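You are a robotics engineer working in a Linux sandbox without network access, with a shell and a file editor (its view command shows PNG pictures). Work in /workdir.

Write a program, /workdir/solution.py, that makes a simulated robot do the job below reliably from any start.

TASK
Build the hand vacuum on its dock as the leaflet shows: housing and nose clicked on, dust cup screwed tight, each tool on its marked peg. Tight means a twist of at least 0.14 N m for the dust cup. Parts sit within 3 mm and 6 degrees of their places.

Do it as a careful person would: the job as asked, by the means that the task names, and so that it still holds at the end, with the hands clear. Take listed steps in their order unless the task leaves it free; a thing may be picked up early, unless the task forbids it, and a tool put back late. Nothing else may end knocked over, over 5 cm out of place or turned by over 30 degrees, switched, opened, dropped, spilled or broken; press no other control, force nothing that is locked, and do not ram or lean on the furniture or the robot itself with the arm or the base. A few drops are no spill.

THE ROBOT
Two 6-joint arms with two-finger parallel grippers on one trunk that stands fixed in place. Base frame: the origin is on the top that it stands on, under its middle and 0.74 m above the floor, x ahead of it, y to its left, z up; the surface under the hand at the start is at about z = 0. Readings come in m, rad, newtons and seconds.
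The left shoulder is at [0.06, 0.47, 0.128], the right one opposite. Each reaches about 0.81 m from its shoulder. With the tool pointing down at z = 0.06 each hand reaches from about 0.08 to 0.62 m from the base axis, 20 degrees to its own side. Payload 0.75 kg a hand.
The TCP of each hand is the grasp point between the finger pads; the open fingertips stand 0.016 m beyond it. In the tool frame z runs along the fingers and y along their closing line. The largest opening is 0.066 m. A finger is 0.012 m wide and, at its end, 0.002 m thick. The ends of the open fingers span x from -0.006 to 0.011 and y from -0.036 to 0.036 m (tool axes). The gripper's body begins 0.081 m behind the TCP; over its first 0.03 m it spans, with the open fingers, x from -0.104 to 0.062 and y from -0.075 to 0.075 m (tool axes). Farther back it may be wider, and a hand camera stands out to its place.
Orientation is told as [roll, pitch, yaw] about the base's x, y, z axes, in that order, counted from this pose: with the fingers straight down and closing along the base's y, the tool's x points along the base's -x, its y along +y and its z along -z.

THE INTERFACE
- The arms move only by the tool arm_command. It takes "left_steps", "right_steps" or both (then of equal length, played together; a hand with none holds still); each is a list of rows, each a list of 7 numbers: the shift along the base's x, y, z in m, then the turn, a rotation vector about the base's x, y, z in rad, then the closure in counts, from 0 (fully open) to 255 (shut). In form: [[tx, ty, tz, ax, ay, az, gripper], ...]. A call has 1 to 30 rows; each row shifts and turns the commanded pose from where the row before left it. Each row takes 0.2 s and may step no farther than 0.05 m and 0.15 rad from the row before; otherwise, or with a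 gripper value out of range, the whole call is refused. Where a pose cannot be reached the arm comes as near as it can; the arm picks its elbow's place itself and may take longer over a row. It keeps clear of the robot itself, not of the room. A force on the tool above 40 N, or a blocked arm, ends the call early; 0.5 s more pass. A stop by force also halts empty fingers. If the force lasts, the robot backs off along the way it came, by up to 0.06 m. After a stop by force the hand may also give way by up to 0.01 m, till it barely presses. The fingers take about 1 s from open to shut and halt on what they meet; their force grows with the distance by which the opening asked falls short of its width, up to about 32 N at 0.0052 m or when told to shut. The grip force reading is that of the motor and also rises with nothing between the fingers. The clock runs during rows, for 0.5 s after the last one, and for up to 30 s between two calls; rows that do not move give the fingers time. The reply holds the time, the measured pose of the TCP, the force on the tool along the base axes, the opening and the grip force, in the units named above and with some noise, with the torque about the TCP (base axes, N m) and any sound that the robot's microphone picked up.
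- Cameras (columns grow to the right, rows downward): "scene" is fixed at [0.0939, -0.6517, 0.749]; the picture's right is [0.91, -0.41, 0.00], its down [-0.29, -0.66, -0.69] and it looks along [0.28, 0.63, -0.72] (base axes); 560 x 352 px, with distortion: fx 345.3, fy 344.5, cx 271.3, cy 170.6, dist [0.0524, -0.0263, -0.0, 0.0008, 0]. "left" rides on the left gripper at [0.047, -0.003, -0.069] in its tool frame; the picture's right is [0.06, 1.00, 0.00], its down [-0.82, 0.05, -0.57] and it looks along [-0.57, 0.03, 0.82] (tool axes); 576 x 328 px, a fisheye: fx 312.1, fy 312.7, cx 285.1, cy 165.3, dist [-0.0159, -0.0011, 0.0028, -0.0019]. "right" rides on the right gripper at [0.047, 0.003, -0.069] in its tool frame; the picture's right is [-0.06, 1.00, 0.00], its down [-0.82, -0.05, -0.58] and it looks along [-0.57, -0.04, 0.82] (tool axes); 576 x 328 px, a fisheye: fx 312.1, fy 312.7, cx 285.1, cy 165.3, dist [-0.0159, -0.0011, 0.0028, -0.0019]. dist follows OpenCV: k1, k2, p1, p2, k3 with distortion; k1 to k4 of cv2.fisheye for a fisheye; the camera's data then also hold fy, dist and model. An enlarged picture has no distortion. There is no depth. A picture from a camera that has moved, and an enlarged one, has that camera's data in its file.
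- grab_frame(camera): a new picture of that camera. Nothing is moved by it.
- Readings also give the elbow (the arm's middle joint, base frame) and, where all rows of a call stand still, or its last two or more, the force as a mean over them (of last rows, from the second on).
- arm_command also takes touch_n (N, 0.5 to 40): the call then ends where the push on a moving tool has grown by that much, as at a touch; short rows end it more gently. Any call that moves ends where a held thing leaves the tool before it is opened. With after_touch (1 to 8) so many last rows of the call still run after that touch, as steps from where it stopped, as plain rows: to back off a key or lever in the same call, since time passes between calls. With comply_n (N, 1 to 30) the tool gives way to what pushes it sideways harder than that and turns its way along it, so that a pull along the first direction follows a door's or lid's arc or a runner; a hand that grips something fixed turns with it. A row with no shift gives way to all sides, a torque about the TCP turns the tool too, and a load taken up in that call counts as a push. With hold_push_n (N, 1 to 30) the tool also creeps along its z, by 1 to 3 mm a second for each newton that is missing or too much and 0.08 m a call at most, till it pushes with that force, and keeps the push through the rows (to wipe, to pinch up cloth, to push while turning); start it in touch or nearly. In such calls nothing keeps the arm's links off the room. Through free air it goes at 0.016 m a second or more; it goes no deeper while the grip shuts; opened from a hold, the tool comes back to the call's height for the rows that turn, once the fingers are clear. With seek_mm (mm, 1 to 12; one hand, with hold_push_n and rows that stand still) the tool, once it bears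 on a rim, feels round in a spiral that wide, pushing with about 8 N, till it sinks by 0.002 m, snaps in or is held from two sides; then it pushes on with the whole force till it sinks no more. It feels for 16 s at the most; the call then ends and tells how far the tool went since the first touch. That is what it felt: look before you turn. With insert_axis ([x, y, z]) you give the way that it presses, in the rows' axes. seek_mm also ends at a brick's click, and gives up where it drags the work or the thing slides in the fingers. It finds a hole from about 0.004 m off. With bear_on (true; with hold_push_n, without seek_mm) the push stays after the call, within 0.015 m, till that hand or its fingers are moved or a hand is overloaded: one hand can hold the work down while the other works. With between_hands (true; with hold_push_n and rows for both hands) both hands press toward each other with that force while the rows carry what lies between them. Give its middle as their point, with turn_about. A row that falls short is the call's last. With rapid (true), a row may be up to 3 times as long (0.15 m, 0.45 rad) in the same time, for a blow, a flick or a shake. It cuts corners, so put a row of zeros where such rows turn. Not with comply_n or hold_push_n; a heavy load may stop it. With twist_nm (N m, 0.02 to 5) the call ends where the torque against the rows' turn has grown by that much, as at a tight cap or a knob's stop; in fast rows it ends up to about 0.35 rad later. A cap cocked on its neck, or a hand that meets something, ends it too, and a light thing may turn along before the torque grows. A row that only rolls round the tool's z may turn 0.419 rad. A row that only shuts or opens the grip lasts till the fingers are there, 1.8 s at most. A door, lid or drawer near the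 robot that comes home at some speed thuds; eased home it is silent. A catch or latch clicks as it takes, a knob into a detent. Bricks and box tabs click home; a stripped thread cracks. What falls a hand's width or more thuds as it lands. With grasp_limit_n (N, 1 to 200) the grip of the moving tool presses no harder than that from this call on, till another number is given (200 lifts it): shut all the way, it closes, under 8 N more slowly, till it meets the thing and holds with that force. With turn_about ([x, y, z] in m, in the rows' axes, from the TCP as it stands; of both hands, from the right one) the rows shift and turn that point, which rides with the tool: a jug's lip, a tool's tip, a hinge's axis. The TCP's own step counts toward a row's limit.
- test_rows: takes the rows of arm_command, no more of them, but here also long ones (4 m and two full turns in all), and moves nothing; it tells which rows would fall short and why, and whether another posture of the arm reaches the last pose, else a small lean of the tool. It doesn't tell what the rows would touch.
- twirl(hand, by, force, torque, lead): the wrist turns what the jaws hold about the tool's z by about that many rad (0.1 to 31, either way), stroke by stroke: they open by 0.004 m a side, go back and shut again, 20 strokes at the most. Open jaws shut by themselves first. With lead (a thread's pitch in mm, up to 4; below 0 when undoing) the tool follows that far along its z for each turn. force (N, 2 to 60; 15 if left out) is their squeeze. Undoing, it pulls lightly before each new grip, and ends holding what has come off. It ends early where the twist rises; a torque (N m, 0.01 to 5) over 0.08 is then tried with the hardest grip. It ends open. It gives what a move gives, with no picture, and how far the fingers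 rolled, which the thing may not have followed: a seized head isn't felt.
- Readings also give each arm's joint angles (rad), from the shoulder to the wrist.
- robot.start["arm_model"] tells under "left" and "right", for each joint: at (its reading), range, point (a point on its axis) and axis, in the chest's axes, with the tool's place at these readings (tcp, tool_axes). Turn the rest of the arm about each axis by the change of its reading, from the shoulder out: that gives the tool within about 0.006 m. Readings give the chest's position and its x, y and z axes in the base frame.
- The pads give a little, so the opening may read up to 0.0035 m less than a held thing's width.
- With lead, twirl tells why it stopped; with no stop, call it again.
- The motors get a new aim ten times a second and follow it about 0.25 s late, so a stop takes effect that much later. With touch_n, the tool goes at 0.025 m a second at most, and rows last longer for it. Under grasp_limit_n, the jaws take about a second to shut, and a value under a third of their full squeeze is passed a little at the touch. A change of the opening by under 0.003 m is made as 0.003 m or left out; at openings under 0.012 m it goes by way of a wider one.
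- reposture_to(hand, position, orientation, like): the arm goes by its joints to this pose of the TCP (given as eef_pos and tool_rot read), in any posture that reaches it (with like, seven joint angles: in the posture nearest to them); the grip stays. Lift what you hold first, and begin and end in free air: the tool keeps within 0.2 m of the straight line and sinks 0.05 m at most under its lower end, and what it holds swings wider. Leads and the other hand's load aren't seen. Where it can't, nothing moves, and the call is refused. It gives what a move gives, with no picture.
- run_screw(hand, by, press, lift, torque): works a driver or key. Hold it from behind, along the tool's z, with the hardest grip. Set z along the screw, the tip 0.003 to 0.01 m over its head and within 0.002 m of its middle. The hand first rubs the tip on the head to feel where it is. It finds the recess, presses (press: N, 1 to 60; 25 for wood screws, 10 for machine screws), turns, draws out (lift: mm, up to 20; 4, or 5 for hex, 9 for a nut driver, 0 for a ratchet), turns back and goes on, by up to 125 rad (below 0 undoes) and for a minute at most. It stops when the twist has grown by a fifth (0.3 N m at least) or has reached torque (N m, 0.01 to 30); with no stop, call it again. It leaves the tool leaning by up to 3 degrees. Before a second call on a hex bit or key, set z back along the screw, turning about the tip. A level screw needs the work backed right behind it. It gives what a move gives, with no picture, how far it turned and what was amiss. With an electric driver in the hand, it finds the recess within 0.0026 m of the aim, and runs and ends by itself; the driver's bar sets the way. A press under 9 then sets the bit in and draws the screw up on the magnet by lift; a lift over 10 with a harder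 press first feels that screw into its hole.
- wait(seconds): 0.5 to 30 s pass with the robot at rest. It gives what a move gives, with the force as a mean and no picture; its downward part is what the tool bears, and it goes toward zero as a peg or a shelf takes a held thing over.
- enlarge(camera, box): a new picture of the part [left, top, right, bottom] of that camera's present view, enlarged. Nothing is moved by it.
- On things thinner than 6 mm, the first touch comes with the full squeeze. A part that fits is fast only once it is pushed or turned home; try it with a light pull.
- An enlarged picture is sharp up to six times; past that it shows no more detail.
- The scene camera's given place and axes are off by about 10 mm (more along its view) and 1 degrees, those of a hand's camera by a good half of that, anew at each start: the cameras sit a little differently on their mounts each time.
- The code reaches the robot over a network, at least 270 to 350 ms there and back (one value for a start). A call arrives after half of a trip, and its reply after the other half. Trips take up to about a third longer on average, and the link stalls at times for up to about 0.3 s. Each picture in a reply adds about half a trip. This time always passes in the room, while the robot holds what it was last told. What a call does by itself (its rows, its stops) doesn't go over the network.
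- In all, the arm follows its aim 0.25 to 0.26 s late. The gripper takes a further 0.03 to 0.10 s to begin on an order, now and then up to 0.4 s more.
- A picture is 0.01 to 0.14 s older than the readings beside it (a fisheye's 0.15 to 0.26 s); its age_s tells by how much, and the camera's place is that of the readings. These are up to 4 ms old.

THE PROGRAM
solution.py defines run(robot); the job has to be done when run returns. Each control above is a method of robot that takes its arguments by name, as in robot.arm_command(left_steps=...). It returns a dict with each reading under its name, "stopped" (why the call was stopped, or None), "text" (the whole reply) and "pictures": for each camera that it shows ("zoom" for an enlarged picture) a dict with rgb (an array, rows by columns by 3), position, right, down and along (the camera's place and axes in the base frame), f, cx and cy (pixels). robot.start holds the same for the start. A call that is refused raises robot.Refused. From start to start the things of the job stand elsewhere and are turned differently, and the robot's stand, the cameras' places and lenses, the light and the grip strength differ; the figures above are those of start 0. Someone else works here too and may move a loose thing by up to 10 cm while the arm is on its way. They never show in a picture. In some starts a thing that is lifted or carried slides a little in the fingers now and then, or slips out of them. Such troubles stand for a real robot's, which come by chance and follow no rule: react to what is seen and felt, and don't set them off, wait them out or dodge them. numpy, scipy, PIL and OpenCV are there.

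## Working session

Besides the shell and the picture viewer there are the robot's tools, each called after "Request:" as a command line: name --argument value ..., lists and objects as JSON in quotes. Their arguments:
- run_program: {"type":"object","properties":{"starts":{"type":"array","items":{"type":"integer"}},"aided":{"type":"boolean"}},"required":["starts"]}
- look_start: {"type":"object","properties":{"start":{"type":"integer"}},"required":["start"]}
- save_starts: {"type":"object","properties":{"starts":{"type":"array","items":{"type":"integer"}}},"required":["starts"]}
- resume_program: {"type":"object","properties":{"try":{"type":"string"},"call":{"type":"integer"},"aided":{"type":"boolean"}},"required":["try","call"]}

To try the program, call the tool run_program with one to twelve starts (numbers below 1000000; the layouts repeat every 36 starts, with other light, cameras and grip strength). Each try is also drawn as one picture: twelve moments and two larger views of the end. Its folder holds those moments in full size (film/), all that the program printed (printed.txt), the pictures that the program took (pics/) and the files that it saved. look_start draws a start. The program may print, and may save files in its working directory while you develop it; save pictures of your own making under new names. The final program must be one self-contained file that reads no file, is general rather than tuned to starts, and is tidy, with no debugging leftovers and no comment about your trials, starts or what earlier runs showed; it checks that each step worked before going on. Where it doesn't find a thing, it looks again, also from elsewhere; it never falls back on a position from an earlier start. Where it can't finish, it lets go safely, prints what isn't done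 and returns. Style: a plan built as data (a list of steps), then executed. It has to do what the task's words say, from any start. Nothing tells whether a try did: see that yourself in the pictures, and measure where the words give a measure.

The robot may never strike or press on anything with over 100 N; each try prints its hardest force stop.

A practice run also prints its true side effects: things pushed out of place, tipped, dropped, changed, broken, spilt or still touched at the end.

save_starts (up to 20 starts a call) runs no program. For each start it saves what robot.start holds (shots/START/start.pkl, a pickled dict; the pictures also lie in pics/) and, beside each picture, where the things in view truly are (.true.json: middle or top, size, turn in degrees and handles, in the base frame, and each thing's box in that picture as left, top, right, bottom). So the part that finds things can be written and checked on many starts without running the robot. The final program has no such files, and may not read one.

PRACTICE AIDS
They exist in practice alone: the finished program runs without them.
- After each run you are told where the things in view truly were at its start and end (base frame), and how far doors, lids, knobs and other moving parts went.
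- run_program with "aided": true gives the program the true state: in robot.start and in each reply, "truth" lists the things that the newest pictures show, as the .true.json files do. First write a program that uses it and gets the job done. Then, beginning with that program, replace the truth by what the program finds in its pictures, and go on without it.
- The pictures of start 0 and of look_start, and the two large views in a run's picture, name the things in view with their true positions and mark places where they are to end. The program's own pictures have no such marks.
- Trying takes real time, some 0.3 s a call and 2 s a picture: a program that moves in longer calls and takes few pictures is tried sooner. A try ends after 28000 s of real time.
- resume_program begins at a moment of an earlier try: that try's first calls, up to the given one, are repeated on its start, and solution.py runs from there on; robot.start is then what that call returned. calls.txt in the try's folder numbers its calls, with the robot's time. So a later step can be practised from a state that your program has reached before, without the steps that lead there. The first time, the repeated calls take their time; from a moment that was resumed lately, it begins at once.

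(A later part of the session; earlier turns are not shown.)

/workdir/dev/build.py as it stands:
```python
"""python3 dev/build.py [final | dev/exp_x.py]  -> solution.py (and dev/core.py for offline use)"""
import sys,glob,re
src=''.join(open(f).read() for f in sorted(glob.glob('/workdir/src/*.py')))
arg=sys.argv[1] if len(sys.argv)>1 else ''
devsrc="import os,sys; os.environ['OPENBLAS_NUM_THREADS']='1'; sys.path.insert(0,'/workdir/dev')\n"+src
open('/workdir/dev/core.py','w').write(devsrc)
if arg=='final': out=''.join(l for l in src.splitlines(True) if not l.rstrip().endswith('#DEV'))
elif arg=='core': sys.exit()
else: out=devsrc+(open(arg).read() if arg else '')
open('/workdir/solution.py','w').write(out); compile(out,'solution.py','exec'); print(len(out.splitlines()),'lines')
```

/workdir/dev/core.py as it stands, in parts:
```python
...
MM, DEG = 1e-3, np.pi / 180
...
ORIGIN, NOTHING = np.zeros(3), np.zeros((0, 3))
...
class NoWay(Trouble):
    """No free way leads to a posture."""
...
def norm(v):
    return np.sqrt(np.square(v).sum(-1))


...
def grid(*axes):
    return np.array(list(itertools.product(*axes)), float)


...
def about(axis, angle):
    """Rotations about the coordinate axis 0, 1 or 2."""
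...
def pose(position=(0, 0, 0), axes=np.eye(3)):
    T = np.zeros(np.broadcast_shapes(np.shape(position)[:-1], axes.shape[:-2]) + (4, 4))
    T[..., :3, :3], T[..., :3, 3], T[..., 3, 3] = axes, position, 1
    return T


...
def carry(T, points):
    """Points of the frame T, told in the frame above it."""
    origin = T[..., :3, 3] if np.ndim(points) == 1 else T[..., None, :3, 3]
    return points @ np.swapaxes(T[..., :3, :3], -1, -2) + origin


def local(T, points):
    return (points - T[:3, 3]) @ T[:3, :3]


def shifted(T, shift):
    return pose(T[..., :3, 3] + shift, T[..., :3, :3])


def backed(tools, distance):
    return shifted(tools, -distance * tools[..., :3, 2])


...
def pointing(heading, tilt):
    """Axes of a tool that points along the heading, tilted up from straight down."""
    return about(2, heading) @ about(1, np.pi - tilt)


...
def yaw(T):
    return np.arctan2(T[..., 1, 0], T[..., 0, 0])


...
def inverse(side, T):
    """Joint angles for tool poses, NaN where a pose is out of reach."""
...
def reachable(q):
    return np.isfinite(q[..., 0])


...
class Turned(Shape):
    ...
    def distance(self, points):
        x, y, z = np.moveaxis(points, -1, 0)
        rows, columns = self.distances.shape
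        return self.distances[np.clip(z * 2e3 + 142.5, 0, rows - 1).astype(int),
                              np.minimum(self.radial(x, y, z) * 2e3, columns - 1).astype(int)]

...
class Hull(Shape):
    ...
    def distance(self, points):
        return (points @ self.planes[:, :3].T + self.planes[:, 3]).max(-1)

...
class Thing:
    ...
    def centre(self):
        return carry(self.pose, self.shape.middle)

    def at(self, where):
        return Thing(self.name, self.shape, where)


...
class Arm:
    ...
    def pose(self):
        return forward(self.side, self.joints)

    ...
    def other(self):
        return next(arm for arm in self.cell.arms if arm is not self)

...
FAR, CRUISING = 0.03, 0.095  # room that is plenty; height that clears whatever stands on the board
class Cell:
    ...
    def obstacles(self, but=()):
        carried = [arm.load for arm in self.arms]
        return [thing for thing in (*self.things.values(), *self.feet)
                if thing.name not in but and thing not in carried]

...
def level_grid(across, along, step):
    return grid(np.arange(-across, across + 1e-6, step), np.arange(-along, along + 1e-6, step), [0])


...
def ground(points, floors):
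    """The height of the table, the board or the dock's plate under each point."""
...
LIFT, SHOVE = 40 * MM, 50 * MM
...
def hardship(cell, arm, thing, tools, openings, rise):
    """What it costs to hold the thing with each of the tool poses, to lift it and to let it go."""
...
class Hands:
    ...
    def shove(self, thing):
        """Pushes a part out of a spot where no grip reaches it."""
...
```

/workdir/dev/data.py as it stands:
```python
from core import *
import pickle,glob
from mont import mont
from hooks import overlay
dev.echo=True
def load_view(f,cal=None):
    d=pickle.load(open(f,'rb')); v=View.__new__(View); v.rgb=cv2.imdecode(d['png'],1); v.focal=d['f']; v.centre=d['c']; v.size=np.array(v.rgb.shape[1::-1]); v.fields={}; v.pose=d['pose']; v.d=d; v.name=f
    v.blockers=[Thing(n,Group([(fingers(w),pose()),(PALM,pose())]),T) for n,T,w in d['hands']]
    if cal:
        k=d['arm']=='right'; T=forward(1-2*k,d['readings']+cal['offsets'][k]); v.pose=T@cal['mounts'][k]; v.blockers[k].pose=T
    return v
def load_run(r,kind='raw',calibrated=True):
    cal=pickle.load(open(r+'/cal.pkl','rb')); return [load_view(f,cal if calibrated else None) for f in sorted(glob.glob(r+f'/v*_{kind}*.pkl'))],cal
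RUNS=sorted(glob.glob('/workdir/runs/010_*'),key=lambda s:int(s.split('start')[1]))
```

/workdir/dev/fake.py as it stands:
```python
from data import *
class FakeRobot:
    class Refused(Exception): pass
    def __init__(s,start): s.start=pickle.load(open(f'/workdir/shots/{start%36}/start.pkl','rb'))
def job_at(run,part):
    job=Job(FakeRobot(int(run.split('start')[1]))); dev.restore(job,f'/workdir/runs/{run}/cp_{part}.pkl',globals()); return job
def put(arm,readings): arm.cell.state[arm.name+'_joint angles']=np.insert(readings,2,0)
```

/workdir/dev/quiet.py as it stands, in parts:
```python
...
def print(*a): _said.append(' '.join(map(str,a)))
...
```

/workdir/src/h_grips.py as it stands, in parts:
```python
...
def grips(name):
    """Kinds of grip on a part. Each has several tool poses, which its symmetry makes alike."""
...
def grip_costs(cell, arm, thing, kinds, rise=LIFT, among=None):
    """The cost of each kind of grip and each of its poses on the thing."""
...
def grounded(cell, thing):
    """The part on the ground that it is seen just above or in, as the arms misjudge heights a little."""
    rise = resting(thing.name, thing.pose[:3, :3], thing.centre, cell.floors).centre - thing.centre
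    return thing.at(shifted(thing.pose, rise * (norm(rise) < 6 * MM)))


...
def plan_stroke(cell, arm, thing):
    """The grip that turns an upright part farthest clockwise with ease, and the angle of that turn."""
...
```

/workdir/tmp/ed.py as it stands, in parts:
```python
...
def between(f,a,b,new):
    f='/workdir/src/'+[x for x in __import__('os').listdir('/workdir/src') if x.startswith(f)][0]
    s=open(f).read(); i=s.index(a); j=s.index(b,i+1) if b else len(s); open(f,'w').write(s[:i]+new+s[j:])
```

```bash
cd /workdir; cat src/i_eyes.py src/g_finding.py
```

```text
# ---------------------------------------------------------------- looking

SWEEP = [(0.47, 0.33), (0.33, 0.45), (0.2, 0.33), (0.36, 0.2), (0.18, 0.1), (0.34, 0.0)]
STEEP, FLAT = np.arange(0.6, 1.5, 0.12), np.arange(0.3, 1.0, 0.15)  # elevations of a camera
NEAR, HIGH = (0.19, 0.23, 0.28, 0.34), (0.42, 0.46, 0.38, 0.34, 0.3)  # its distances, the best first


class Eyes:
    """Keeps what the cell knows of the things up to date."""

    def __init__(self, cell):
        self.cell, self.things = cell, cell.things

    def others(self, *but):
        """The things that may hide another."""
        return self.cell.obstacles(['board', 'unknown', *but])

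    def sight(self, arm, point, half, distances, elevations, liking, things=()):
        """A picture of the point from where little hides the things. `liking` prices each line of sight."""
        q, choices = self.cell.viewpoints(arm, point, distances, elevations)
        eyes = (forward(arm.side, q) @ arm.mount)[:, :3, 3]
        costs = (liking(unit(point - eyes)) + 5 * abs(choices[:, 2] - distances[0]) + 0.4 * strain(q)
                 + 0.3 * norm((q - arm.joints) * LEVERS) + self.cell.whim(len(q)))
        order = np.argsort(costs)[:20]
        if things:
            spots = np.vstack([carry(thing.pose, thing.shape.corners) for thing in things])
            spots = spots[norm(spots - point) < half]
            blockers = self.others(*(thing.name for thing in things)) + [arm.other.outline()] * arm.other.grips
            costs[order] += [3 * hidden(spots, eye, blockers).mean() for eye in eyes[order]]
        for k in sorted(order, key=costs.__getitem__)[:5]:
            with suppress(NoWay):
                self.cell.travel(arm, q[k])
                return arm.picture(point, half)
        raise NoWay(f'the {arm.name} camera gets no view')

    def two_sights(self, point, half, distances, elevations, liking=lambda rays: 0, things=()):
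        """Pictures of the point from two different sides."""
        arm = self.cell.nearer_arm(point)
        first = self.sight(arm, point, half, distances, elevations, liking, things)

        def elsewhere(rays):
            return liking(rays) + 5 * np.maximum(rays @ unit(point - first.eye) - 0.65, 0)

        return [first, self.sight(arm, point, half, distances, elevations, elsewhere, things)]

    def sweep(self, arm, elevation=1.25):
        """Pictures of the arm's half of the table."""
        views = []
        for x, y in SWEEP:
            point = np.array([x, y * arm.side, 0.02])
            ahead = pointing(np.arctan2(*(point - shoulder(arm.side))[1::-1]), np.pi / 2 - elevation)[:, 2]
            with suppress(NoWay):
                views.append(self.sight(arm, point, None, HIGH, STEEP, lambda rays: 1.5 * norm(rays - ahead)))
                keep('raw', views[-1])  #DEV
        return views

    def survey(self):
        """Calibrates the arms, and finds the board, the leaflet, the dock and the parts. Names those beyond doubt."""
        cell, views, dock = self.cell, [], None
        for arm in cell.arms:
            arm.reset_aim()
            cell.park(arm)
        calibration = Calibration(cell)
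        for arm in cell.arms:
            views += self.sweep(arm, 1.25 - 0.15 * (cell.setbacks % 3))
            if not dock:
                view, dock = find_dock(views[::-1])
                calibration.add(view, dock, dock.pose)
            calibration.look_round(arm, dock)
        cell.park(cell.arms[-1])
        for view in views:
            view.recalibrate()
        board = find_upright(views, 'board', BOARD, (0.33, 0, 0), 0.06, 0.14)
        leaflet = find_upright(views, 'leaflet', LEAFLET, board.pose[:3, 3] + (0.28, 0, 0), 0.06, 0.14)
        self.things.clear()
        self.things.update(board=board, dock=dock, leaflet=leaflet)
        guesses = find_parts(views, list(PARTS), self.others(), [board])
        self.things.update({guess.thing.name: guess.thing for guess in guesses})
        log('found', [(g.thing.name[:4], round(float(g.share), 2)) for g in guesses]); dev.check(self.things)  #DEV
        return [thing.name for thing, _, share in guesses if share > 0.4 and ground(thing.centre, [board])]

    def close_up(self, name, loose):
        """Finds out from two sides exactly how a part lies. Tells whether it is there at all."""
        thing, known, floors = self.things[name], self.others(name), self.cell.floors
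        spot, axis = np.r_[thing.centre[:2], TABLE[0, 2]], thing.pose[:3, 2]
        try:
            views = self.two_sights(thing.centre, 0.075, NEAR, STEEP, things=[thing],
                                    liking=lambda rays: abs(rays[:, 2] + 0.8) + 0.8 * abs(abs(rays @ axis) - 0.65))
        finally:
            del self.things[name]
        guesses = [refine(views, thing, flat=False), *explain(views, spot, [name], known, floors)]
        if ranked(guesses)[0].share < 0.45:
            guesses += explain(views, spot, [other for other in loose if other != name], known, floors)
        log('look', name, [(g.thing.name[:4], int(g.evidence), round(float(g.share), 2), int(lean(g.thing.pose) / DEG)) for g in ranked(guesses)[:6]])  #DEV
        thing, _, share = ranked(guesses)[0]
        scores = fit(views, [thing], [spread(2, 2, 3, 5)], known, reaches=(8, 6, 4, 3, 2, 1.5))
        for view in views: keep('look ' + name, view, [thing], known)  #DEV
        log('  fit', scores.round(2), thing.centre, round(lean(thing.pose) / DEG, 1))  #DEV
        if share > (0.3 if thing.name == name else 0.5) and scores.min() > MET:
            if thing.name == 'foam filter' and lean(thing.pose) > 120 * DEG:
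                thing.pose = thing.pose @ pose(2 * thing.shape.middle, about(0, np.pi))
            self.things[thing.name] = thing
        return name in self.things

    def find(self, name, loose):
        """Finds a loose part exactly: where it was, else round there, else anywhere on the table."""
        last, wrong = self.things.get(name), []
        if last and self.close_up(name, loose):
            return self.things[name]
        for elevation in [None] * bool(last) + [1.25, 0.9]:
            if elevation:
                views = [view for arm in self.cell.arms for view in self.sweep(arm, elevation)]
            else:
                views = self.two_sights(np.r_[last.centre[:2], 0.02], 0.22, HIGH[2:], STEEP[3:])
                for view in views: keep('round', view)  #DEV
            for _ in range(2):
                found = find_parts(views, [name], self.others() + wrong, self.cell.floors)
                log('search', name, elevation, [(g.thing.centre, g.share) for g in found])  #DEV
                if not found:
                    break
                self.things[name] = found[0].thing
                wrong.append(found[0].thing)
                if self.close_up(name, loose):
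                    return self.things[name]
        raise Trouble(f'the {name} is nowhere to be seen')

    def find_dock(self, built):
        """Finds the dock anew, and takes what is built on it to have gone along."""
        dock, others = self.things['dock'], self.others('dock')
        for distances in (HIGH[3:], HIGH):
            views = self.two_sights(dock.centre, 0.55 * distances[0], distances, STEEP[2:])
            seen = dock.at(dock.pose)
            if locate(views[1], seen, spread(3, 1.5, 0.5, 1.5), others) < WELL_MET:
                _, seen = find_dock(views)
                others = self.others('dock', *built)
            seen.pose = pose((*seen.pose[:2, 3], dock.pose[2, 3]), about(2, yaw(seen.pose)))
            search(views, seen, spread(3, 1.5, 0.3, 1.5), others)
            scores = fit(views, [seen], [spread(3, 1.5, 0.3, 1.5)], others)
            log('dock again', scores.round(2), (gap(seen.pose, dock.pose) * np.repeat([1e3, 1 / DEG], 3)).round(1))  #DEV
            for view in views: keep('dock again', view, [seen], others)  #DEV
            if scores.min() > MET:
                shift = level(seen.pose) @ invert(dock.pose)
                for name in ('dock', *built):
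                    self.things[name].pose = shift @ self.things[name].pose
                return
        raise Trouble('the dock is not to be seen')

    def look_in_hand(self, arm):
        """Measures how the part sits in the fingers."""
        part, view = arm.load, arm.picture()
        if part.name in SOFT:
            share = np.clip((arm.opening + MM) / arm.grip.width, 0.7, 1)
            part.shape = Squashed(PARTS[part.name], arm.grasp[:3, 1], share)
        taken, unsure, others = part.at(part.pose), spread(2.5, 2.5, 4, 2), self.others()
        score = locate(view, part, unsure, others)
        for swung in swings(view, arm.pose, taken, others) if score < WELL_MET else ():
            own = locate(view, swung, unsure, others, scales=[1])
            if own > max(score + 0.1, WELL_MET):
                part.pose, score = swung.pose, own
        log('  in hand', round(score, 2), 'moved', (gap(invert(arm.pose) @ part.pose, invert(arm.grasp), part.shape.middle) * np.repeat([1e3, 1 / DEG], 3)).round(1), 'width', arm.opening)  #DEV
        keep('hand ' + part.name, view, [part], self.others())  #DEV
        if score < MET:
            raise Unseen(f'the {part.name} is not in the fingers as it was taken')
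        arm.grasp = invert(part.pose) @ arm.pose
        return view

    def compare(self, own, side, part, base, others):
        """Fits a part and its base to two pictures. The first has the say on where the part is."""
        seen, unsure, priors = part.at(part.pose), spread(2, 1.5, 0.5, 0.7), [part.pose, base.pose]
        locate(side, seen, unsure, [base, *others], scales=(1, 1.5, 3))
        side.pose = shifted(side.pose, part.centre - seen.centre)
        for scale in (1, 1.5, 3):
            part.pose, base.pose = priors
            search([own, side], base, scale * unsure, [part, *others])
            scores = fit([own, side], [part, base], [spread(1, 1, 1.5, 0.2), scale * unsure], others, priors=priors)
            log('  compare', scores.round(2).tolist(), 'base moved', ((base.pose - priors[1])[:3, 3] * 1e3).round(1), 'lean', round(lean(base.pose) / DEG, 1))  #DEV
            if scores[:, 1].min() > MET:
                break
        keep('own ' + part.name, own, [part, base], others); keep('side ' + part.name, side, [part, base], others)  #DEV
        if scores[:, 1].min() < MET:
            raise Unseen(f'the {part.name} or its place is not where it should be seen')


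# ---------------------------------------------------------------- finding things

Guess = namedtuple('Guess', 'thing evidence share')


def evidence(view, things, shifts=np.zeros((1, 3)), leeway=0.7 * MM):
    """How much the picture speaks for each thing at each shift, counted in spots."""
    if len(shifts) > 2000:
        return np.hstack([evidence(view, things, half, leeway) for half in np.array_split(shifts, 2)])
    pixels = leeway * view.focal / norm(things[0].centre - view.eye)
    blur = min((0, 1, 2, 4, 8, 12), key=lambda blur: abs(np.hypot(blur, 1) - pixels))
    lines, lens, scores = view.lines(blur, masked=True), view.lens, []
    moves = (lens @ shifts.T).astype(np.float32)[:, :, None]
    for thing in things:
        points, tangents, weights, spots, paints = thing.shape.sketch(local(thing.pose, view.eye))
        rays = lens @ (carry(thing.pose, np.vstack([points, spots])) - view.eye).T
        count, runs = len(points), lens @ thing.pose[:3, :3] @ tangents.T
        wanted = -doubled(unit((runs[:2] * rays[2, :count] - rays[:2, :count] * runs[2]).T))
        x, y, z = moves + rays.astype(np.float32)[:, None]
        x, y = x / np.maximum(z, MM), y / np.maximum(z, MM)
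        found = unpacked(lines, x[:, :count], y[:, :count])
        agree = np.clip(found[..., 0] * wanted[:, 0] + found[..., 1] * wanted[:, 1], 0, 1)
        scores.append((agree - 0.3 * found[..., 2]) @ weights.astype(np.float32))
        if len(spots):
            x, y, (_, rows, columns) = x[:, count:] / 2, y[:, count:] / 2, view.tones.shape
            y = np.where((y > 0) & (y < rows - 1), y + paints.astype(np.float32) * rows, -9)
            scores[-1] += 0.4 * unpacked(view.tones.reshape(-1, columns), x, y).sum(1)
    return np.array(scores)


def certainty(view, thing):
    """The evidence for a part as a share of the most that there could be."""
    _, _, weights, _, paints = thing.shape.sketch(local(thing.pose, view.eye))
    return evidence(view, [thing]).item() / (0.7 * weights.sum() + 0.4 * np.where(paints, 1, 0.15).sum())


def level_grid(across, along, step):
    return grid(np.arange(-across, across + 1e-6, step), np.arange(-along, along + 1e-6, step), [0])


def best_guesses(things, shifts, scores, count, alike=3):
    """The things that score best, each at its best shift. Few of one name point the same way."""
    guesses = []
    for k in np.argsort(-scores.max(1)):
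        twins = [other for other in guesses if other.name == things[k].name
                 and other.pose[:3, 2] @ things[k].pose[:3, 2] > 0.8]
        if len(twins) < alike:
            guesses.append(things[k].at(shifted(things[k].pose, shifts[scores[k].argmax()])))
        if len(guesses) == count:
            break
    return guesses


def swings(view, tool, thing, others):
    """The likeliest poses of a held part that may have swung round the line between the fingers."""
    shifts = grid(np.arange(-20, 21, 2.5), [0], np.arange(-20, 21, 2.5)) @ tool[:3, :3].T * MM
    tries = [thing.at(nudged(thing.pose, np.r_[0, 0, 0, angle * tool[:3, 1]], carry(tool, 6 * MM * UP)))
             for angle in np.arange(-96, 97, 6) * DEG]
    scores = np.array([agreement(view, swung, np.c_[shifts, 0 * shifts], others) for swung in tries])
    return best_guesses(tries, shifts, scores - 1.5 * np.median(scores, 1, keepdims=True), 12, alike=4)


def find_dock(views):
    """The view that shows the dock best and the dock in it, which may yet be some degrees off."""
    shifts, found = level_grid(0.2, 0.2, 0.01), []
    for view in views:
        middle = view.on_level(view.size[None] / 2, BOARD_TOP)[0]
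        turned = [Thing('dock', DOCK, pose(middle, about(2, angle))) for angle in np.arange(30) * np.pi / 15]
        for dock in best_guesses(turned, shifts, evidence(view, turned, shifts, 6 * MM), 3):
            locate(view, dock, spread(8, 18, 3, 5), scales=[1])
            found.append((evidence(view, [dock]).item(), view, dock))
        if max(score for score, _, _ in found) > 90:
            break
    log('dock guesses', np.round([f[0] for f in found], 1))  #DEV
    if not found:
        raise Unseen('no picture shows the dock')
    return max(found, key=lambda entry: entry[0])[1:]


def find_upright(views, name, shape, middle, across, along):
    """A big thing that stands about square to the robot, somewhere round the middle."""
    thing = Thing(name, shape, pose(middle))
    for reach, step in ((1, 8 * MM), (0.1, 2 * MM)):
        shifts = level_grid(across * reach, along * reach, step)
        turned = [thing.at(thing.pose @ pose(axes=about(2, k * step / shape.radius))) for k in range(-3, 4)]
        scores = sum(evidence(view, turned, shifts, step) for view in views)
        thing, = best_guesses(turned, shifts, scores, 1)
    log(name, thing.pose[:3, 3], yaw(thing.pose) / DEG, scores.max())  #DEV
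    return thing


def ground(points, floors):
    """The height of the table, the board or the dock's plate under each point."""
    height = np.zeros(points.shape[:-1])
    for floor in floors:
        slab = PLATE if floor.shape is DOCK else floor.shape
        over = slab.distance(local(floor.pose, points) * (1, 1, 0) + slab.middle) < 0
        height = np.maximum(height, over * (floor.pose[2, 3] + slab.corners[:, 2].max()))
    return height


def resting(name, axes, spot, floors):
    """The part with these axes and its middle over the spot, let down on the ground."""
    shape = PARTS[name]
    corners = (shape.corners - shape.middle) @ axes.T
    middle = np.r_[spot[:2], (ground(corners + spot, floors) - corners[:, 2]).max()]
    return Thing(name, shape, pose(middle - axes @ shape.middle, axes))


def leeway(thing, board):
    """How far a part can roll either way before it leaves the board. Endless if it has no call to."""
    ends = carry(thing.pose, np.outer((0, thing.shape.height), UP))
    if not thing.shape.round or abs(thing.pose[2, 2]) > 0.7 or not ground(ends, [board]).any():
        return np.inf
    ways = np.arange(-60, 61) * MM
    off = ground(thing.centre + np.outer(ways, unit(np.cross(thing.pose[:3, 2], UP))), [board]) == 0
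    return abs(ways[off]).min(initial=np.inf)


def attitudes(name):
    """Axes of the part as it may stand or lie on level ground."""
    spins = [0] if PARTS[name].round else np.arange(6) * np.pi / 6
    ways = [*grid([0], (0, np.pi), spins), *grid(np.arange(20) * np.pi / 10, [LYING[name] * DEG], [0])]
    return [about(2, heading) @ about(1, tilt) @ about(2, spin) for heading, tilt, spin in ways]


TABLE_ROWS, TABLE_COLUMNS = 126, 262
TABLE = grid(np.arange(TABLE_ROWS) * 5 + 20, np.arange(TABLE_COLUMNS) * 5 - 655, [28]) * MM


def peaks(values, least):
    """The spots of the table where the values peak, the highest first."""
    values = values.reshape(TABLE_ROWS, TABLE_COLUMNS).astype(np.float32)
    found = np.flatnonzero((values == cv2.dilate(values, np.ones((9, 9)))) & (values > least))
    return list(TABLE[found[np.argsort(-values.ravel()[found])]])


def odd_spots(views, known):
    """Spots where the views agree on colours or bent edges that no known thing accounts for."""
    votes, voters = np.zeros((2, len(TABLE)))
    for view in views:
        mask = view.open_ground(known)[::2, ::2]
        field = cv2.resize(view.field(0), mask.shape[::-1], interpolation=cv2.INTER_AREA)
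        colour = (1 + unpacked(view.tones[[2, 4, 5, 6, 7]].max(0))) / 2
        layers = np.dstack([field, norm(field), colour, np.ones_like(mask)]) * mask[..., None]
        layers = cv2.GaussianBlur(layers, (0, 0), 0.007 * view.focal / view.eye[2])
        odd = 3 * (layers[..., 2] - norm(layers[..., :2])) + layers[..., 3]
        pixels = view.project(TABLE).reshape(TABLE_ROWS, TABLE_COLUMNS, 2) / 2
        vote, voter = sample(np.dstack([odd, layers[..., 4]]) * mask[..., None], pixels).reshape(-1, 2).T
        votes, voters = votes + vote, voters + voter
    return peaks(votes / (voters + 0.3), 0.08)


def likely_spots(views, name, known, floors):
    """Spots where the part, standing or lying, would fit the views best."""
    things = [resting(name, axes, np.zeros(3), ()) for axes in attitudes(name)[::2]]
    shifts = TABLE * (1, 1, 0) + np.outer(ground(TABLE, floors), UP)
    scores, voters = np.zeros((len(things), len(TABLE))), np.zeros(len(TABLE))
    for view in views:
        seen = view.shows(shifts + 0.025 * UP, known)
        if seen.any():
            scores[:, seen] += evidence(view, things, shifts[seen], 4 * MM)
        voters += seen
    return peaks(scores.max(0) / (voters + 1), 0)


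def clashes(thing, others):
    """Whether the thing reaches deep into any of the others."""
    points = carry(thing.pose, np.vstack([thing.shape.corners, thing.shape.middle]))
    return any(other.shape.distance(local(other.pose, points)).min() < -8 * MM
               or norm(other.centre - thing.centre) < 28 * MM for other in others)


def refine(views, thing, flat):
    """Shifts and turns a part in ever smaller steps to where the views speak most for it."""
    turns = np.vstack([np.zeros(3), UP, -UP] if flat else [np.zeros(3), np.eye(3), -np.eye(3)])
    for step in np.array([4, 2.5, 1.5, 1]) * MM:
        tries = [thing.at(nudged(thing.pose, np.r_[0, 0, 0, vector], thing.centre))
                 for vector in turns * 1.4 * step / thing.shape.radius]
        nudges = grid(*[np.arange(-2, 3)] * 3) * step * (1, 1, 0.3 if flat else 0.8)
        scores = sum(evidence(view, tries, nudges, 0.7 * step) for view in views)
        thing, = best_guesses(tries, nudges, scores, 1)
    return Guess(thing, scores.max() / len(views), np.mean([certainty(view, thing) for view in views]))


def explain(views, spot, names, known, floors):
    """The parts that may lie at the spot, the likeliest first."""
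    around = spot + level_grid(0.03, 0.03, 0.02)
    worth = [view.shows(around, known).mean() ** 3 * min(unit(view.eye - spot)[2], 0.85)
             / norm(view.eye - spot) for view in views]
    views = [views[k] for k in np.argsort(worth)[::-1][:5] if worth[k] > 0.2 * max(worth)]
    if not views:
        return []
    ways = level_grid(0.048, 0.048, 0.048)
    slope = np.cross(ground(spot + ways, floors) @ ways, UP).round(6)
    things = [resting(name, axes, spot, floors) for name in names for axes in attitudes(name)]
    if slope.any():
        tip = np.r_[0, 0, 0, 19 * DEG * unit(slope)]
        things += [thing.at(nudged(thing.pose, tip, thing.centre)) for thing in things]
    shifts = level_grid(0.036, 0.036, 0.004)
    scores = sum(evidence(view, things, shifts, 3 * MM) for view in views[:3])
    things = best_guesses(things, shifts, scores, 8, alike=2)
    if not slope.any():
        things = [resting(thing.name, thing.pose[:3, :3], thing.centre, floors) for thing in things]
    guesses = [refine(views, thing, flat=not slope.any()) for thing in things]
    return ranked(guess for guess in guesses if not clashes(guess.thing, known))


def ranked(guesses):
    return sorted(guesses, key=lambda guess: -guess.evidence)


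def find_parts(views, names, known, floors):
    """Finds as many of the named parts as it can: the plain ones first, then the rest among them."""
    found = []
    for least in (0.45, 0.25):
        taken = [*known, *(guess.thing for guess in found)]
        left = [name for name in names if all(name != thing.name for thing in taken)]
        spots = odd_spots(views, taken)[:len(left) + 5] if left else []
        if least < 0.45:
            spots += [spot for name in left for spot in likely_spots(views, name, taken, floors)[:2]]
        guesses = []
        for k, spot in enumerate(spots):
            if all(norm(spot - other) > 0.02 for other in spots[:k]):
                own = explain(views, spot, left, taken, floors)  #DEV
                log('  spot', spot[:2], [(g.thing.name.split()[0], int(g.evidence), round(float(g.share), 2), int(lean(g.thing.pose) / DEG)) for g in own[:5]])  #DEV
                guesses += own; continue  #DEV
                guesses += explain(views, spot, left, taken, floors)
        for guess in ranked(guesses):
            if guess.thing.name in left and not clashes(guess.thing, taken):
                left.remove(guess.thing.name)
                taken.append(guess.thing)
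                found += [guess] * bool(guess.share > least)
    return found
```

```bash
cd /workdir; python3 dev/build.py core; cat > dev/t_shove2.py <<'EOF'
from fake import *
import sys,time
run,tag,name=sys.argv[1:4]
job=job_at(run,tag); cell=job.cell; cell.state=dict(cell.state); cell.setbacks=0
for a in cell.arms:
    put(a,inverse(a.side, pose((0.27, 0.42 * a.side, 0.3), pointing(-0.3 * a.side, 0.2)))-a.offsets)
thing=job.things[name]; print(thing.centre,thing.pose[:3,2])
for k,t in job.things.items(): print(k,t.centre.round(3), round(yaw(t.pose)/DEG))
corners, others = carry(thing.pose, thing.shape.corners), cell.obstacles([thing.name, 'board'])
axes = pointing(*grid(np.arange(0, 360, 30), (0, 20, 40)).T * DEG)
shut=np.full(len(axes), 4 * MM)
for way, lead in itertools.product(about(2, np.arange(16) * np.pi / 8)[..., 0], (9 * MM, 18 * MM)):
    tip = thing.centre + way * (((corners - thing.centre) @ way).min() - lead)
    tip[2] = ground(tip + level_grid(0.01, 0.01, 0.01), [cell.things['board'], cell.things['dock']]).max() + 6 * MM
    moved = corners + np.linspace(0, SHOVE, 6)[:, None, None] * way
    rooms = np.min([other.shape.distance(local(other.pose, moved)).min(1) for other in others], 0)
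    ok1=corners[:, 2].min() < tip[2] < corners[:, 2].max() - 4 * MM; ok2=not rooms.min() < min(rooms[0], 0) - 4 * MM
    starts = backed(pose(tip, axes), 16 * MM)
    out=[]
    for arm in cell.arms:
        c=[np.isfinite(hardship(cell, arm, Thing('', thing.shape, thing.pose), starts, shut, 0)).sum()]
        for share in (0.3,0.6,1): c.append(np.isfinite(hardship(cell, arm, thing, shifted(starts, share * (SHOVE + lead) * way), shut, 0)).sum())
        out.append([int(x) for x in c])
    print(way[:2].round(2),lead,tip.round(3),ok1,ok2,(rooms*1e3).round(0),out)
EOF
cd dev; python3 t_shove2.py 022_start110 put_slot_nozzle_5 'slot nozzle'; ls ../runs/022_start110/film | tail -3
```

```text
[ 0.4651 -0.0547  0.0217] [ 0.9967 -0.0058 -0.0805]
board [ 0.332 -0.028  0.006] 0
dock [ 0.428 -0.187  0.03 ] -90
leaflet [ 0.61  -0.048  0.132] 1
wide nozzle [ 0.54  -0.358  0.007] 180
dusting brush [ 0.296 -0.29   0.036] 0
battery handle [ 0.428 -0.122  0.063] -90
fan motor [ 0.428 -0.122  0.105] -90
motor housing [ 0.428 -0.122  0.127] -90
foam filter [ 0.428 -0.122  0.145] -90
pleated filter [ 0.428 -0.122  0.174] -90
mesh shroud [ 0.428 -0.122  0.172] -90
dust cup [ 0.428 -0.122  0.178] -90
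nose cone [ 0.428 -0.122  0.227] -90
slot nozzle [ 0.465 -0.055  0.022] -97
[1. 0.] 0.009000000000000001 [ 0.413 -0.055  0.018] True False [ -0.  -0.  -8. -14. -20. -24.] [[0, 1, 1, 1], [0, 1, 1, 0]]
[1. 0.] 0.018000000000000002 [ 0.404 -0.055  0.018] True False [ -0.  -0.  -8. -14. -20. -24.] [[0, 0, 1, 1], [0, 0, 1, 0]]
[0.92 0.38] 0.009000000000000001 [ 0.416 -0.075  0.034] False False [ -0.   2.  -7. -13. -18. -24.] [[0, 2, 3, 4], [0, 0, 1, 1]]
[0.92 0.38] 0.018000000000000002 [ 0.408 -0.078  0.034] False False [ -0.   2.  -7. -13. -18. -24.] [[0, 1, 4, 4], [0, 0, 2, 1]]
[0.71 0.71] 0.009000000000000001 [ 0.431 -0.089  0.034] False False [ -0.   3.  -3.  -9. -13. -17.] [[0, 0, 3, 4], [0, 0, 1, 1]]
[0.71 0.71] 0.018000000000000002 [ 0.425 -0.095  0.034] False False [ -0.   3.  -3.  -9. -13. -17.] [[0, 0, 3, 4], [0, 0, 1, 1]]
[0.38 0.92] 0.009000000000000001 [ 0.451 -0.089  0.034] False False [-0.  6.  3. -1. -4. -8.] [[0, 1, 4, 5], [0, 0, 1, 1]]
[0.38 0.92] 0.018000000000000002 [ 0.447 -0.097  0.034] False False [-0.  6.  3. -1. -4. -8.] [[0, 0, 3, 5], [0, 0, 1, 1]]
[0. 1.] 0.009000000000000001 [ 0.465 -0.077  0.034] False True [-0. 10.  9.  9.  9.  9.] [[0, 3, 5, 7], [0, 1, 2, 1]]
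[0. 1.] 0.018000000000000002 [ 0.465 -0.086  0.034] False True [-0. 10.  9.  9.  9.  9.] [[0, 3, 4, 7], [0, 1, 1, 1]]
[-0.38  0.92] 0.009000000000000001 [ 0.478 -0.087  0.034] False True [-0.  9. 16. 19. 22. 26.] [[0, 2, 4, 7], [0, 0, 1, 3]]
[-0.38  0.92] 0.018000000000000002 [ 0.482 -0.095  0.034] False True [-0.  9. 16. 19. 22. 26.] [[0, 0, 3, 7], [0, 0, 1, 3]]
[-0.71  0.71] 0.009000000000000001 [ 0.498 -0.087  0.018] True True [-0.  7. 14. 21. 28. 35.] [[0, 0, 0, 2], [0, 0, 0, 1]]
[-0.71  0.71] 0.018000000000000002 [ 0.504 -0.094  0.006] False True [-0.  7. 14. 21. 28. 35.] [[0, 0, 0, 0], [0, 0, 0, 0]]
[-0.92  0.38] 0.009000000000000001 [ 0.513 -0.075  0.006] False True [-0.  4.  7. 11. 15. 19.] [[0, 0, 0, 0], [0, 0, 0, 0]]
[-0.92  0.38] 0.018000000000000002 [ 0.522 -0.078  0.006] False True [-0.  4.  7. 11. 15. 19.] [[0, 0, 0, 0], [0, 0, 0, 0]]
[-1.  0.] 0.009000000000000001 [ 0.517 -0.055  0.006] False True [-0. -0. -0. -0. -0. -0.] [[0, 0, 0, 0], [0, 0, 0, 0]]
[-1.  0.] 0.018000000000000002 [ 0.526 -0.055  0.006] False True [-0. -0. -0. -0. -0. -0.] [[0, 0, 0, 0], [0, 0, 0, 0]]
[-0.92 -0.38] 0.009000000000000001 [ 0.513 -0.035  0.006] False False [-0. -4. -6. -7. -7. -7.] [[0, 0, 0, 0], [0, 0, 0, 0]]
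[-0.92 -0.38] 0.018000000000000002 [ 0.521 -0.032  0.006] False False [-0. -4. -6. -7. -7. -7.] [[0, 0, 0, 0], [0, 0, 0, 0]]
[-0.71 -0.71] 0.009000000000000001 [ 0.497 -0.023  0.018] True False [-0. -6. -7. -7. -7. -7.] [[2, 2, 1, 0], [0, 0, 0, 0]]
[-0.71 -0.71] 0.018000000000000002 [ 0.504 -0.016  0.006] False False [-0. -6. -7. -7. -7. -7.] [[0, 0, 0, 0], [0, 0, 0, 0]]
[-0.38 -0.92] 0.009000000000000001 [ 0.478 -0.023  0.018] True False [-0. -7. -7. -7. -7. -9.] [[3, 2, 1, 0], [0, 1, 0, 0]]
[-0.38 -0.92] 0.018000000000000002 [ 0.481 -0.015  0.018] True False [-0. -7. -7. -7. -7. -9.] [[3, 2, 1, 0], [1, 0, 0, 0]]
[-0. -1.] 0.009000000000000001 [ 0.465 -0.033  0.018] True False [ -0.  -7.  -7.  -7. -10. -10.] [[3, 1, 0, 0], [1, 0, 0, 0]]
[-0. -1.] 0.018000000000000002 [ 0.465 -0.024  0.018] True False [ -0.  -7.  -7.  -7. -10. -10.] [[3, 1, 0, 0], [0, 0, 0, 0]]
[ 0.38 -0.92] 0.009000000000000001 [ 0.451 -0.02   0.018] True False [ -0.  -7.  -7.  -7.  -7. -10.] [[3, 3, 1, 0], [1, 1, 0, 0]]
[ 0.38 -0.92] 0.018000000000000002 [ 0.447 -0.012  0.018] True False [ -0.  -7.  -7.  -7.  -7. -10.] [[4, 3, 1, 0], [1, 1, 0, 0]]
[ 0.71 -0.71] 0.009000000000000001 [ 0.431 -0.021  0.018] True False [ -0.  -6.  -7.  -8. -12. -16.] [[5, 2, 2, 0], [2, 1, 1, 0]]
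[ 0.71 -0.71] 0.018000000000000002 [ 0.425 -0.014  0.018] True False [ -0.  -6.  -7.  -8. -12. -16.] [[5, 3, 2, 0], [2, 1, 1, 0]]
[ 0.92 -0.38] 0.009000000000000001 [ 0.416 -0.034  0.018] True False [ -0.  -4.  -6. -12. -18. -23.] [[3, 1, 2, 1], [4, 1, 1, 0]]
[ 0.92 -0.38] 0.018000000000000002 [ 0.408 -0.031  0.018] True False [ -0.  -4.  -6. -12. -18. -23.] [[5, 1, 1, 1], [7, 1, 1, 0]]
09_934s.png
10_1091s.png
11_1270s.png
```

```bash
cd /workdir/tmp; cat > e1.py <<'EOF'
from ed import *
between('h','def plan_shove(cell, thing):','def plan_stroke(', '''def shoves(cell, thing):
    """Points just behind a part from which a fingertip would push it into the open, with their ways and costs."""
    corners, others = carry(thing.pose, thing.shape.corners), cell.obstacles([thing.name, 'board'])
    floors = cell.things['board'], cell.things['dock']
    for way, across, _ in about(2, np.arange(16) * np.pi / 8).transpose(0, 2, 1):
        moved = corners + np.linspace(0, SHOVE, 6)[:, None, None] * way
        rooms = np.min([other.shape.distance(local(other.pose, moved)).min(1) for other in others], 0)
        if rooms.min() < min(rooms[0], 0) - 4 * MM:
            continue
        goal = grounded(cell, thing.at(shifted(thing.pose, SHOVE * way)))
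        cost = min(6, *(grip_costs(cell, arm, goal, grips(thing.name)).min() for arm in cell.arms))
        cost += 5 * norm(goal.centre - floors[0].centre) - 40 * min(rooms[-1], FAR)
        for aside in np.linspace(-0.7, 0.7, 5) * ((corners - thing.centre) @ across).max():
            path = thing.centre + aside * across + np.outer(np.arange(-60, 20) * MM, way)
            path[:, 2] = ground(path[:, None] + level_grid(0.006, 0.006, 0.006), floors).max(1) + 4 * MM
            path[:, 2] = np.maximum.accumulate(path[::-1, 2])[::-1]
            apart = thing.shape.distance(local(thing.pose, path))
            tip = path[np.argmax(apart < 8 * MM)]
            if thing.shape.distance(local(thing.pose, tip + np.outer(np.arange(30) * MM, way))).min() < -2 * MM:
                yield tip, way, cost + 20 * abs(aside)


def plan_shove(cell, thing):
    """An arm, and the poses between which its shut fingers push a part to where it can be taken."""
    axes = pointing(*grid(np.arange(0, 360, 20), (0, 20, 35, 50, 65)).T * DEG)
    shut, choices = np.full(len(axes), 4 * MM), []
    for (tip, way, cost), arm in itertools.product(shoves(cell, thing), cell.arms):
        starts = backed(pose(tip, axes), 16 * MM)
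        costs = cost + hardship(cell, arm, Thing('', thing.shape, thing.pose), starts, shut, 0)
        for share in (0.4, 0.8, 1.2):
            costs += hardship(cell, arm, thing, shifted(starts, share * SHOVE * way), shut, 0) / 3
        start = starts[costs.argmin()]
        choices.append((costs.min(), arm, start, shifted(start, 1.2 * SHOVE * way)))
        if np.isfinite(costs.min()): log('   ', arm.name, tip, way, costs.min().round(2), start[:3, 2])  #DEV
    cost, *shove = min(choices, key=lambda choice: choice[0], default=[np.inf])
    if not np.isfinite(cost):
        raise NoWay(f'no grip on the {thing.name}, and no way to push it')
    log('shove', round(cost, 2), shove[0].name, shove[1][:3, 3], shove[2][:3, 3], shove[1][:3, 2])  #DEV
    return shove


''')
EOF
cat ed.py; python3 e1.py; cd ..; python3 dev/build.py core; grep -n "def plan_stroke" src/h_grips.py; cd dev; python3 t_shove.py 022_start110 put_slot_nozzle_5 'slot nozzle'
```

```text
def sub(f,a,b,n=1):
    f='/workdir/src/'+[x for x in __import__('os').listdir('/workdir/src') if x.startswith(f)][0]
    s=open(f).read(); assert s.count(a)>=1,(f,a); assert n==0 or s.count(a)==1,('many',f,a); open(f,'w').write(s.replace(a,b))
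def between(f,a,b,new):
    f='/workdir/src/'+[x for x in __import__('os').listdir('/workdir/src') if x.startswith(f)][0]
    s=open(f).read(); i=s.index(a); j=s.index(b,i+1) if b else len(s); open(f,'w').write(s[:i]+new+s[j:])
209:def plan_stroke(cell, arm, thing):
[ 0.4651 -0.0547  0.0217] [ 0.9967 -0.0058 -0.0805]Traceback (most recent call last):
  File "/workdir/dev/t_shove.py", line 7, in <module>
    t=job.things[name]; print(t.centre,t.pose[:3,2]); t0=time.process_time(); plan_shove(cell,t); print(time.process_time()-t0)
                                                                              ~~~~~~~~~~^^^^^^^^
  File "/workdir/dev/core.py", line 1698, in plan_shove
    raise NoWay(f'no grip on the {thing.name}, and no way to push it')
core.NoWay: no grip on the slot nozzle, and no way to push it
```

```bash
cd /workdir/dev; cat > t_shove2.py <<'EOF'
from fake import *
import sys,time
run,tag,name=sys.argv[1:4]
job=job_at(run,tag); cell=job.cell; cell.state=dict(cell.state); cell.setbacks=0
for a in cell.arms:
    put(a,inverse(a.side, pose((0.27, 0.42 * a.side, 0.3), pointing(-0.3 * a.side, 0.2)))-a.offsets)
thing=job.things[name]; print(thing.centre,thing.pose[:3,2], job.things['dock'].pose[:3,3])
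axes = pointing(*grid(np.arange(0, 360, 20), (0, 20, 35, 50, 65)).T * DEG)
shut=np.full(len(axes), 4 * MM)
print([t.name for t in cell.obstacles()])
for tip,way,cost in shoves(cell,thing):
    starts = backed(pose(tip, axes), 16 * MM)
    out=[]
    for arm in cell.arms:
        c=[np.isfinite(hardship(cell, arm, Thing('', thing.shape, thing.pose), starts, shut, 0)).sum()]
        for share in (0,0.4,0.8,1.2): c.append(np.isfinite(hardship(cell, arm, thing, shifted(starts, share * SHOVE * way), shut, 0)).sum())
        out.append([int(x) for x in c])
    print(way[:2].round(2),tip.round(3),round(cost,2),out)
    arm=cell.arms[0]; q=inverse(arm.side,starts); ok=reachable(q); r=cell.rooms(arm,q[ok],shut[ok],NOTHING,alone=True); k=r.min(1).argmax(); print('    ',ok.sum(),starts[ok][k,:3,2].round(2),(r[k]*1e3).round(0))
EOF
python3 t_shove2.py 022_start110 put_slot_nozzle_5 'slot nozzle'
```

```text
[ 0.4651 -0.0547  0.0217] [ 0.9967 -0.0058 -0.0805] [ 0.4277 -0.1872  0.0125]
['board', 'dock', 'leaflet', 'wide nozzle', 'dusting brush', 'battery handle', 'fan motor', 'motor housing', 'foam filter', 'pleated filter', 'mesh shroud', 'dust cup', 'nose cone', 'slot nozzle', 'foot', 'foot', 'foot']
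[0. 1.] [ 0.495 -0.072  0.016] 1.99 [[0, 0, 0, 0, 0], [0, 0, 0, 0, 0]]
     13 [ 0.1  -0.56 -0.82] [10. 84. -2.  5. -1. 30. 30. 45. 34. 32. 31. 30. 30. 29. 29. -7. 43. 30. 30.]
[0. 1.] [ 0.45  -0.074  0.032] 1.69 [[0, 0, 16, 19, 23], [0, 0, 8, 7, 9]]
     16 [ 0.1  -0.56 -0.82] [27. 86. 15.  1. 47. 30. 30. 25. 38. 30. 26. 14.  7.  3.  7. -3. 41. 30. 30.]
[0. 1.] [ 0.435 -0.074  0.032] 1.99 [[0, 0, 19, 22, 26], [0, 0, 10, 14, 10]]
     18 [ 0.72 -0.26 -0.64] [25. 78. 13. -4. 30. 30. 30. 15. 25. 18. 29. 30. 24. 20. 25. -2. 42. 30. 55.]
[-0.38  0.92] [ 0.505 -0.071  0.016] 1.12 [[0, 1, 0, 0, 0], [0, 0, 0, 0, 0]]
     12 [ 0.44 -0.37 -0.82] [10. 89.  4.  2. 12. 30. 30.  3.  3. -3. 18. 30. 26. 13. 29. -6. 41. 30. 30.]
[-0.38  0.92] [ 0.489 -0.072  0.016] 0.81 [[0, 0, 0, 0, 0], [0, 0, 0, 0, 0]]
     14 [ 0.13 -0.75 -0.64] [ 8. 82. -4.  2. -3. 30. 30. 37. 31. 29. 29. 29. 30. 29. 29. -7. 40. 30. 30.]
[-0.38  0.92] [ 0.456 -0.073  0.032] 0.81 [[0, 2, 16, 20, 26], [0, 0, 8, 8, 10]]
     16 [ 0.54 -0.2  -0.82] [27. 82. 15. -2. 64. 30. 30.  6.  9.  2. 13. 11.  4.  0.  4. -3. 39. 30. 30.]
[-0.38  0.92] [ 0.439 -0.073  0.032] 1.12 [[0, 1, 19, 21, 29], [0, 0, 10, 15, 20]]
     18 [ 0.77  0.   -0.64] [25. 66. 13. -4. 80. 30. 30.  3. 10.  3. 24. 17. 10.  6. 12. -2. 43. 30. 55.]
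[-0.71  0.71] [ 0.514 -0.065  0.016] 0.77 [[0, 4, 0, 0, 0], [0, 0, 0, 0, 0]]
     12 [ 0.29 -0.5  -0.82] [10. 89.  9. 15.  3. 30. 30. 35. 34. 31. 31. 30. 30. 29. 29. -4. 42. 30. 30.]
[-0.71  0.71] [ 0.501 -0.071  0.016] 0.5 [[0, 0, 0, 0, 0], [0, 0, 0, 0, 0]]
     12 [ 0.1  -0.56 -0.82] [10. 83.  3.  9. -5. 30. 30. 45. 34. 32. 31. 30. 30. 29. 29. -5. 44. 30. 30.]
[-0.71  0.71] [ 0.463 -0.072  0.032] 0.5 [[0, 1, 15, 20, 26], [0, 0, 7, 11, 17]]
     16 [ 0.54 -0.2  -0.82] [27. 82. 15. -2. 57. 30. 30.  9.  2. -2.  7. 15.  8.  1.  7. -2. 40. 30. 30.]
[-0.71  0.71] [ 0.445 -0.073  0.032] 0.77 [[0, 0, 17, 20, 29], [0, 0, 8, 14, 21]]
     17 [ 0.1  -0.56 -0.82] [27. 86. 15.  1. 51. 30. 30. 24. 38. 29. 25. 13.  6.  2.  6. -4. 41. 30. 30.]
[-0.92  0.38] [ 0.514 -0.054  0.016] 1.01 [[0, 4, 0, 0, 0], [0, 0, 0, 0, 0]]
     13 [ 0.29 -0.5  -0.82] [10. 90.  9. 20.  3. 30. 30. 45. 34. 32. 31. 30. 30. 29. 29. -1. 40. 30. 30.]
[-0.92  0.38] [ 0.514 -0.064  0.016] 0.82 [[0, 4, 0, 0, 0], [0, 0, 0, 0, 0]]
     12 [ 0.29 -0.5  -0.82] [10. 89.  9. 15.  3. 30. 30. 36. 34. 32. 31. 30. 30. 29. 29. -3. 41. 30. 30.]
[-0.92  0.38] [ 0.479 -0.071  0.032] 0.82 [[0, 1, 11, 16, 20], [0, 0, 3, 7, 12]]
     16 [ 0.1  -0.56 -0.82] [27. 84. 15.  2. 22. 30. 30. 38. 38. 35. 31. 31. 25. 21. 24. -3. 40. 30. 30.]
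[-0.92  0.38] [ 0.458 -0.073  0.032] 1.01 [[0, 2, 9, 19, 21], [0, 0, 1, 9, 12]]
     16 [ 0.54 -0.2  -0.82] [27. 82. 15. -2. 62. 30. 30.  6.  7.  2. 11. 12.  5.  1.  4. -2. 39. 30. 30.]
[-1.  0.] [ 0.515 -0.046  0.016] 6.64 [[2, 4, 0, 0, 0], [0, 1, 0, 0, 0]]
     15 [ 0.29 -0.5  -0.82] [10. 90. 10. 21.  2. 30. 30. 45. 34. 32. 31. 30. 30. 29. 29.  3. 39. 30. 30.]
[-1.  0.] [ 0.514 -0.05   0.016] 6.55 [[1, 4, 0, 0, 0], [0, 0, 0, 0, 0]]
     15 [ 0.29 -0.5  -0.82] [10. 90.  9. 20.  3. 30. 30. 45. 34. 32. 31. 30. 30. 29. 29.  2. 39. 30. 30.]
[-1.  0.] [ 0.514 -0.055  0.016] 6.46 [[0, 4, 0, 0, 0], [0, 0, 0, 0, 0]]
     13 [ 0.29 -0.5  -0.82] [10. 90.  9. 19.  3. 30. 30. 45. 34. 32. 31. 30. 30. 29. 29. -2. 40. 30. 30.]
```

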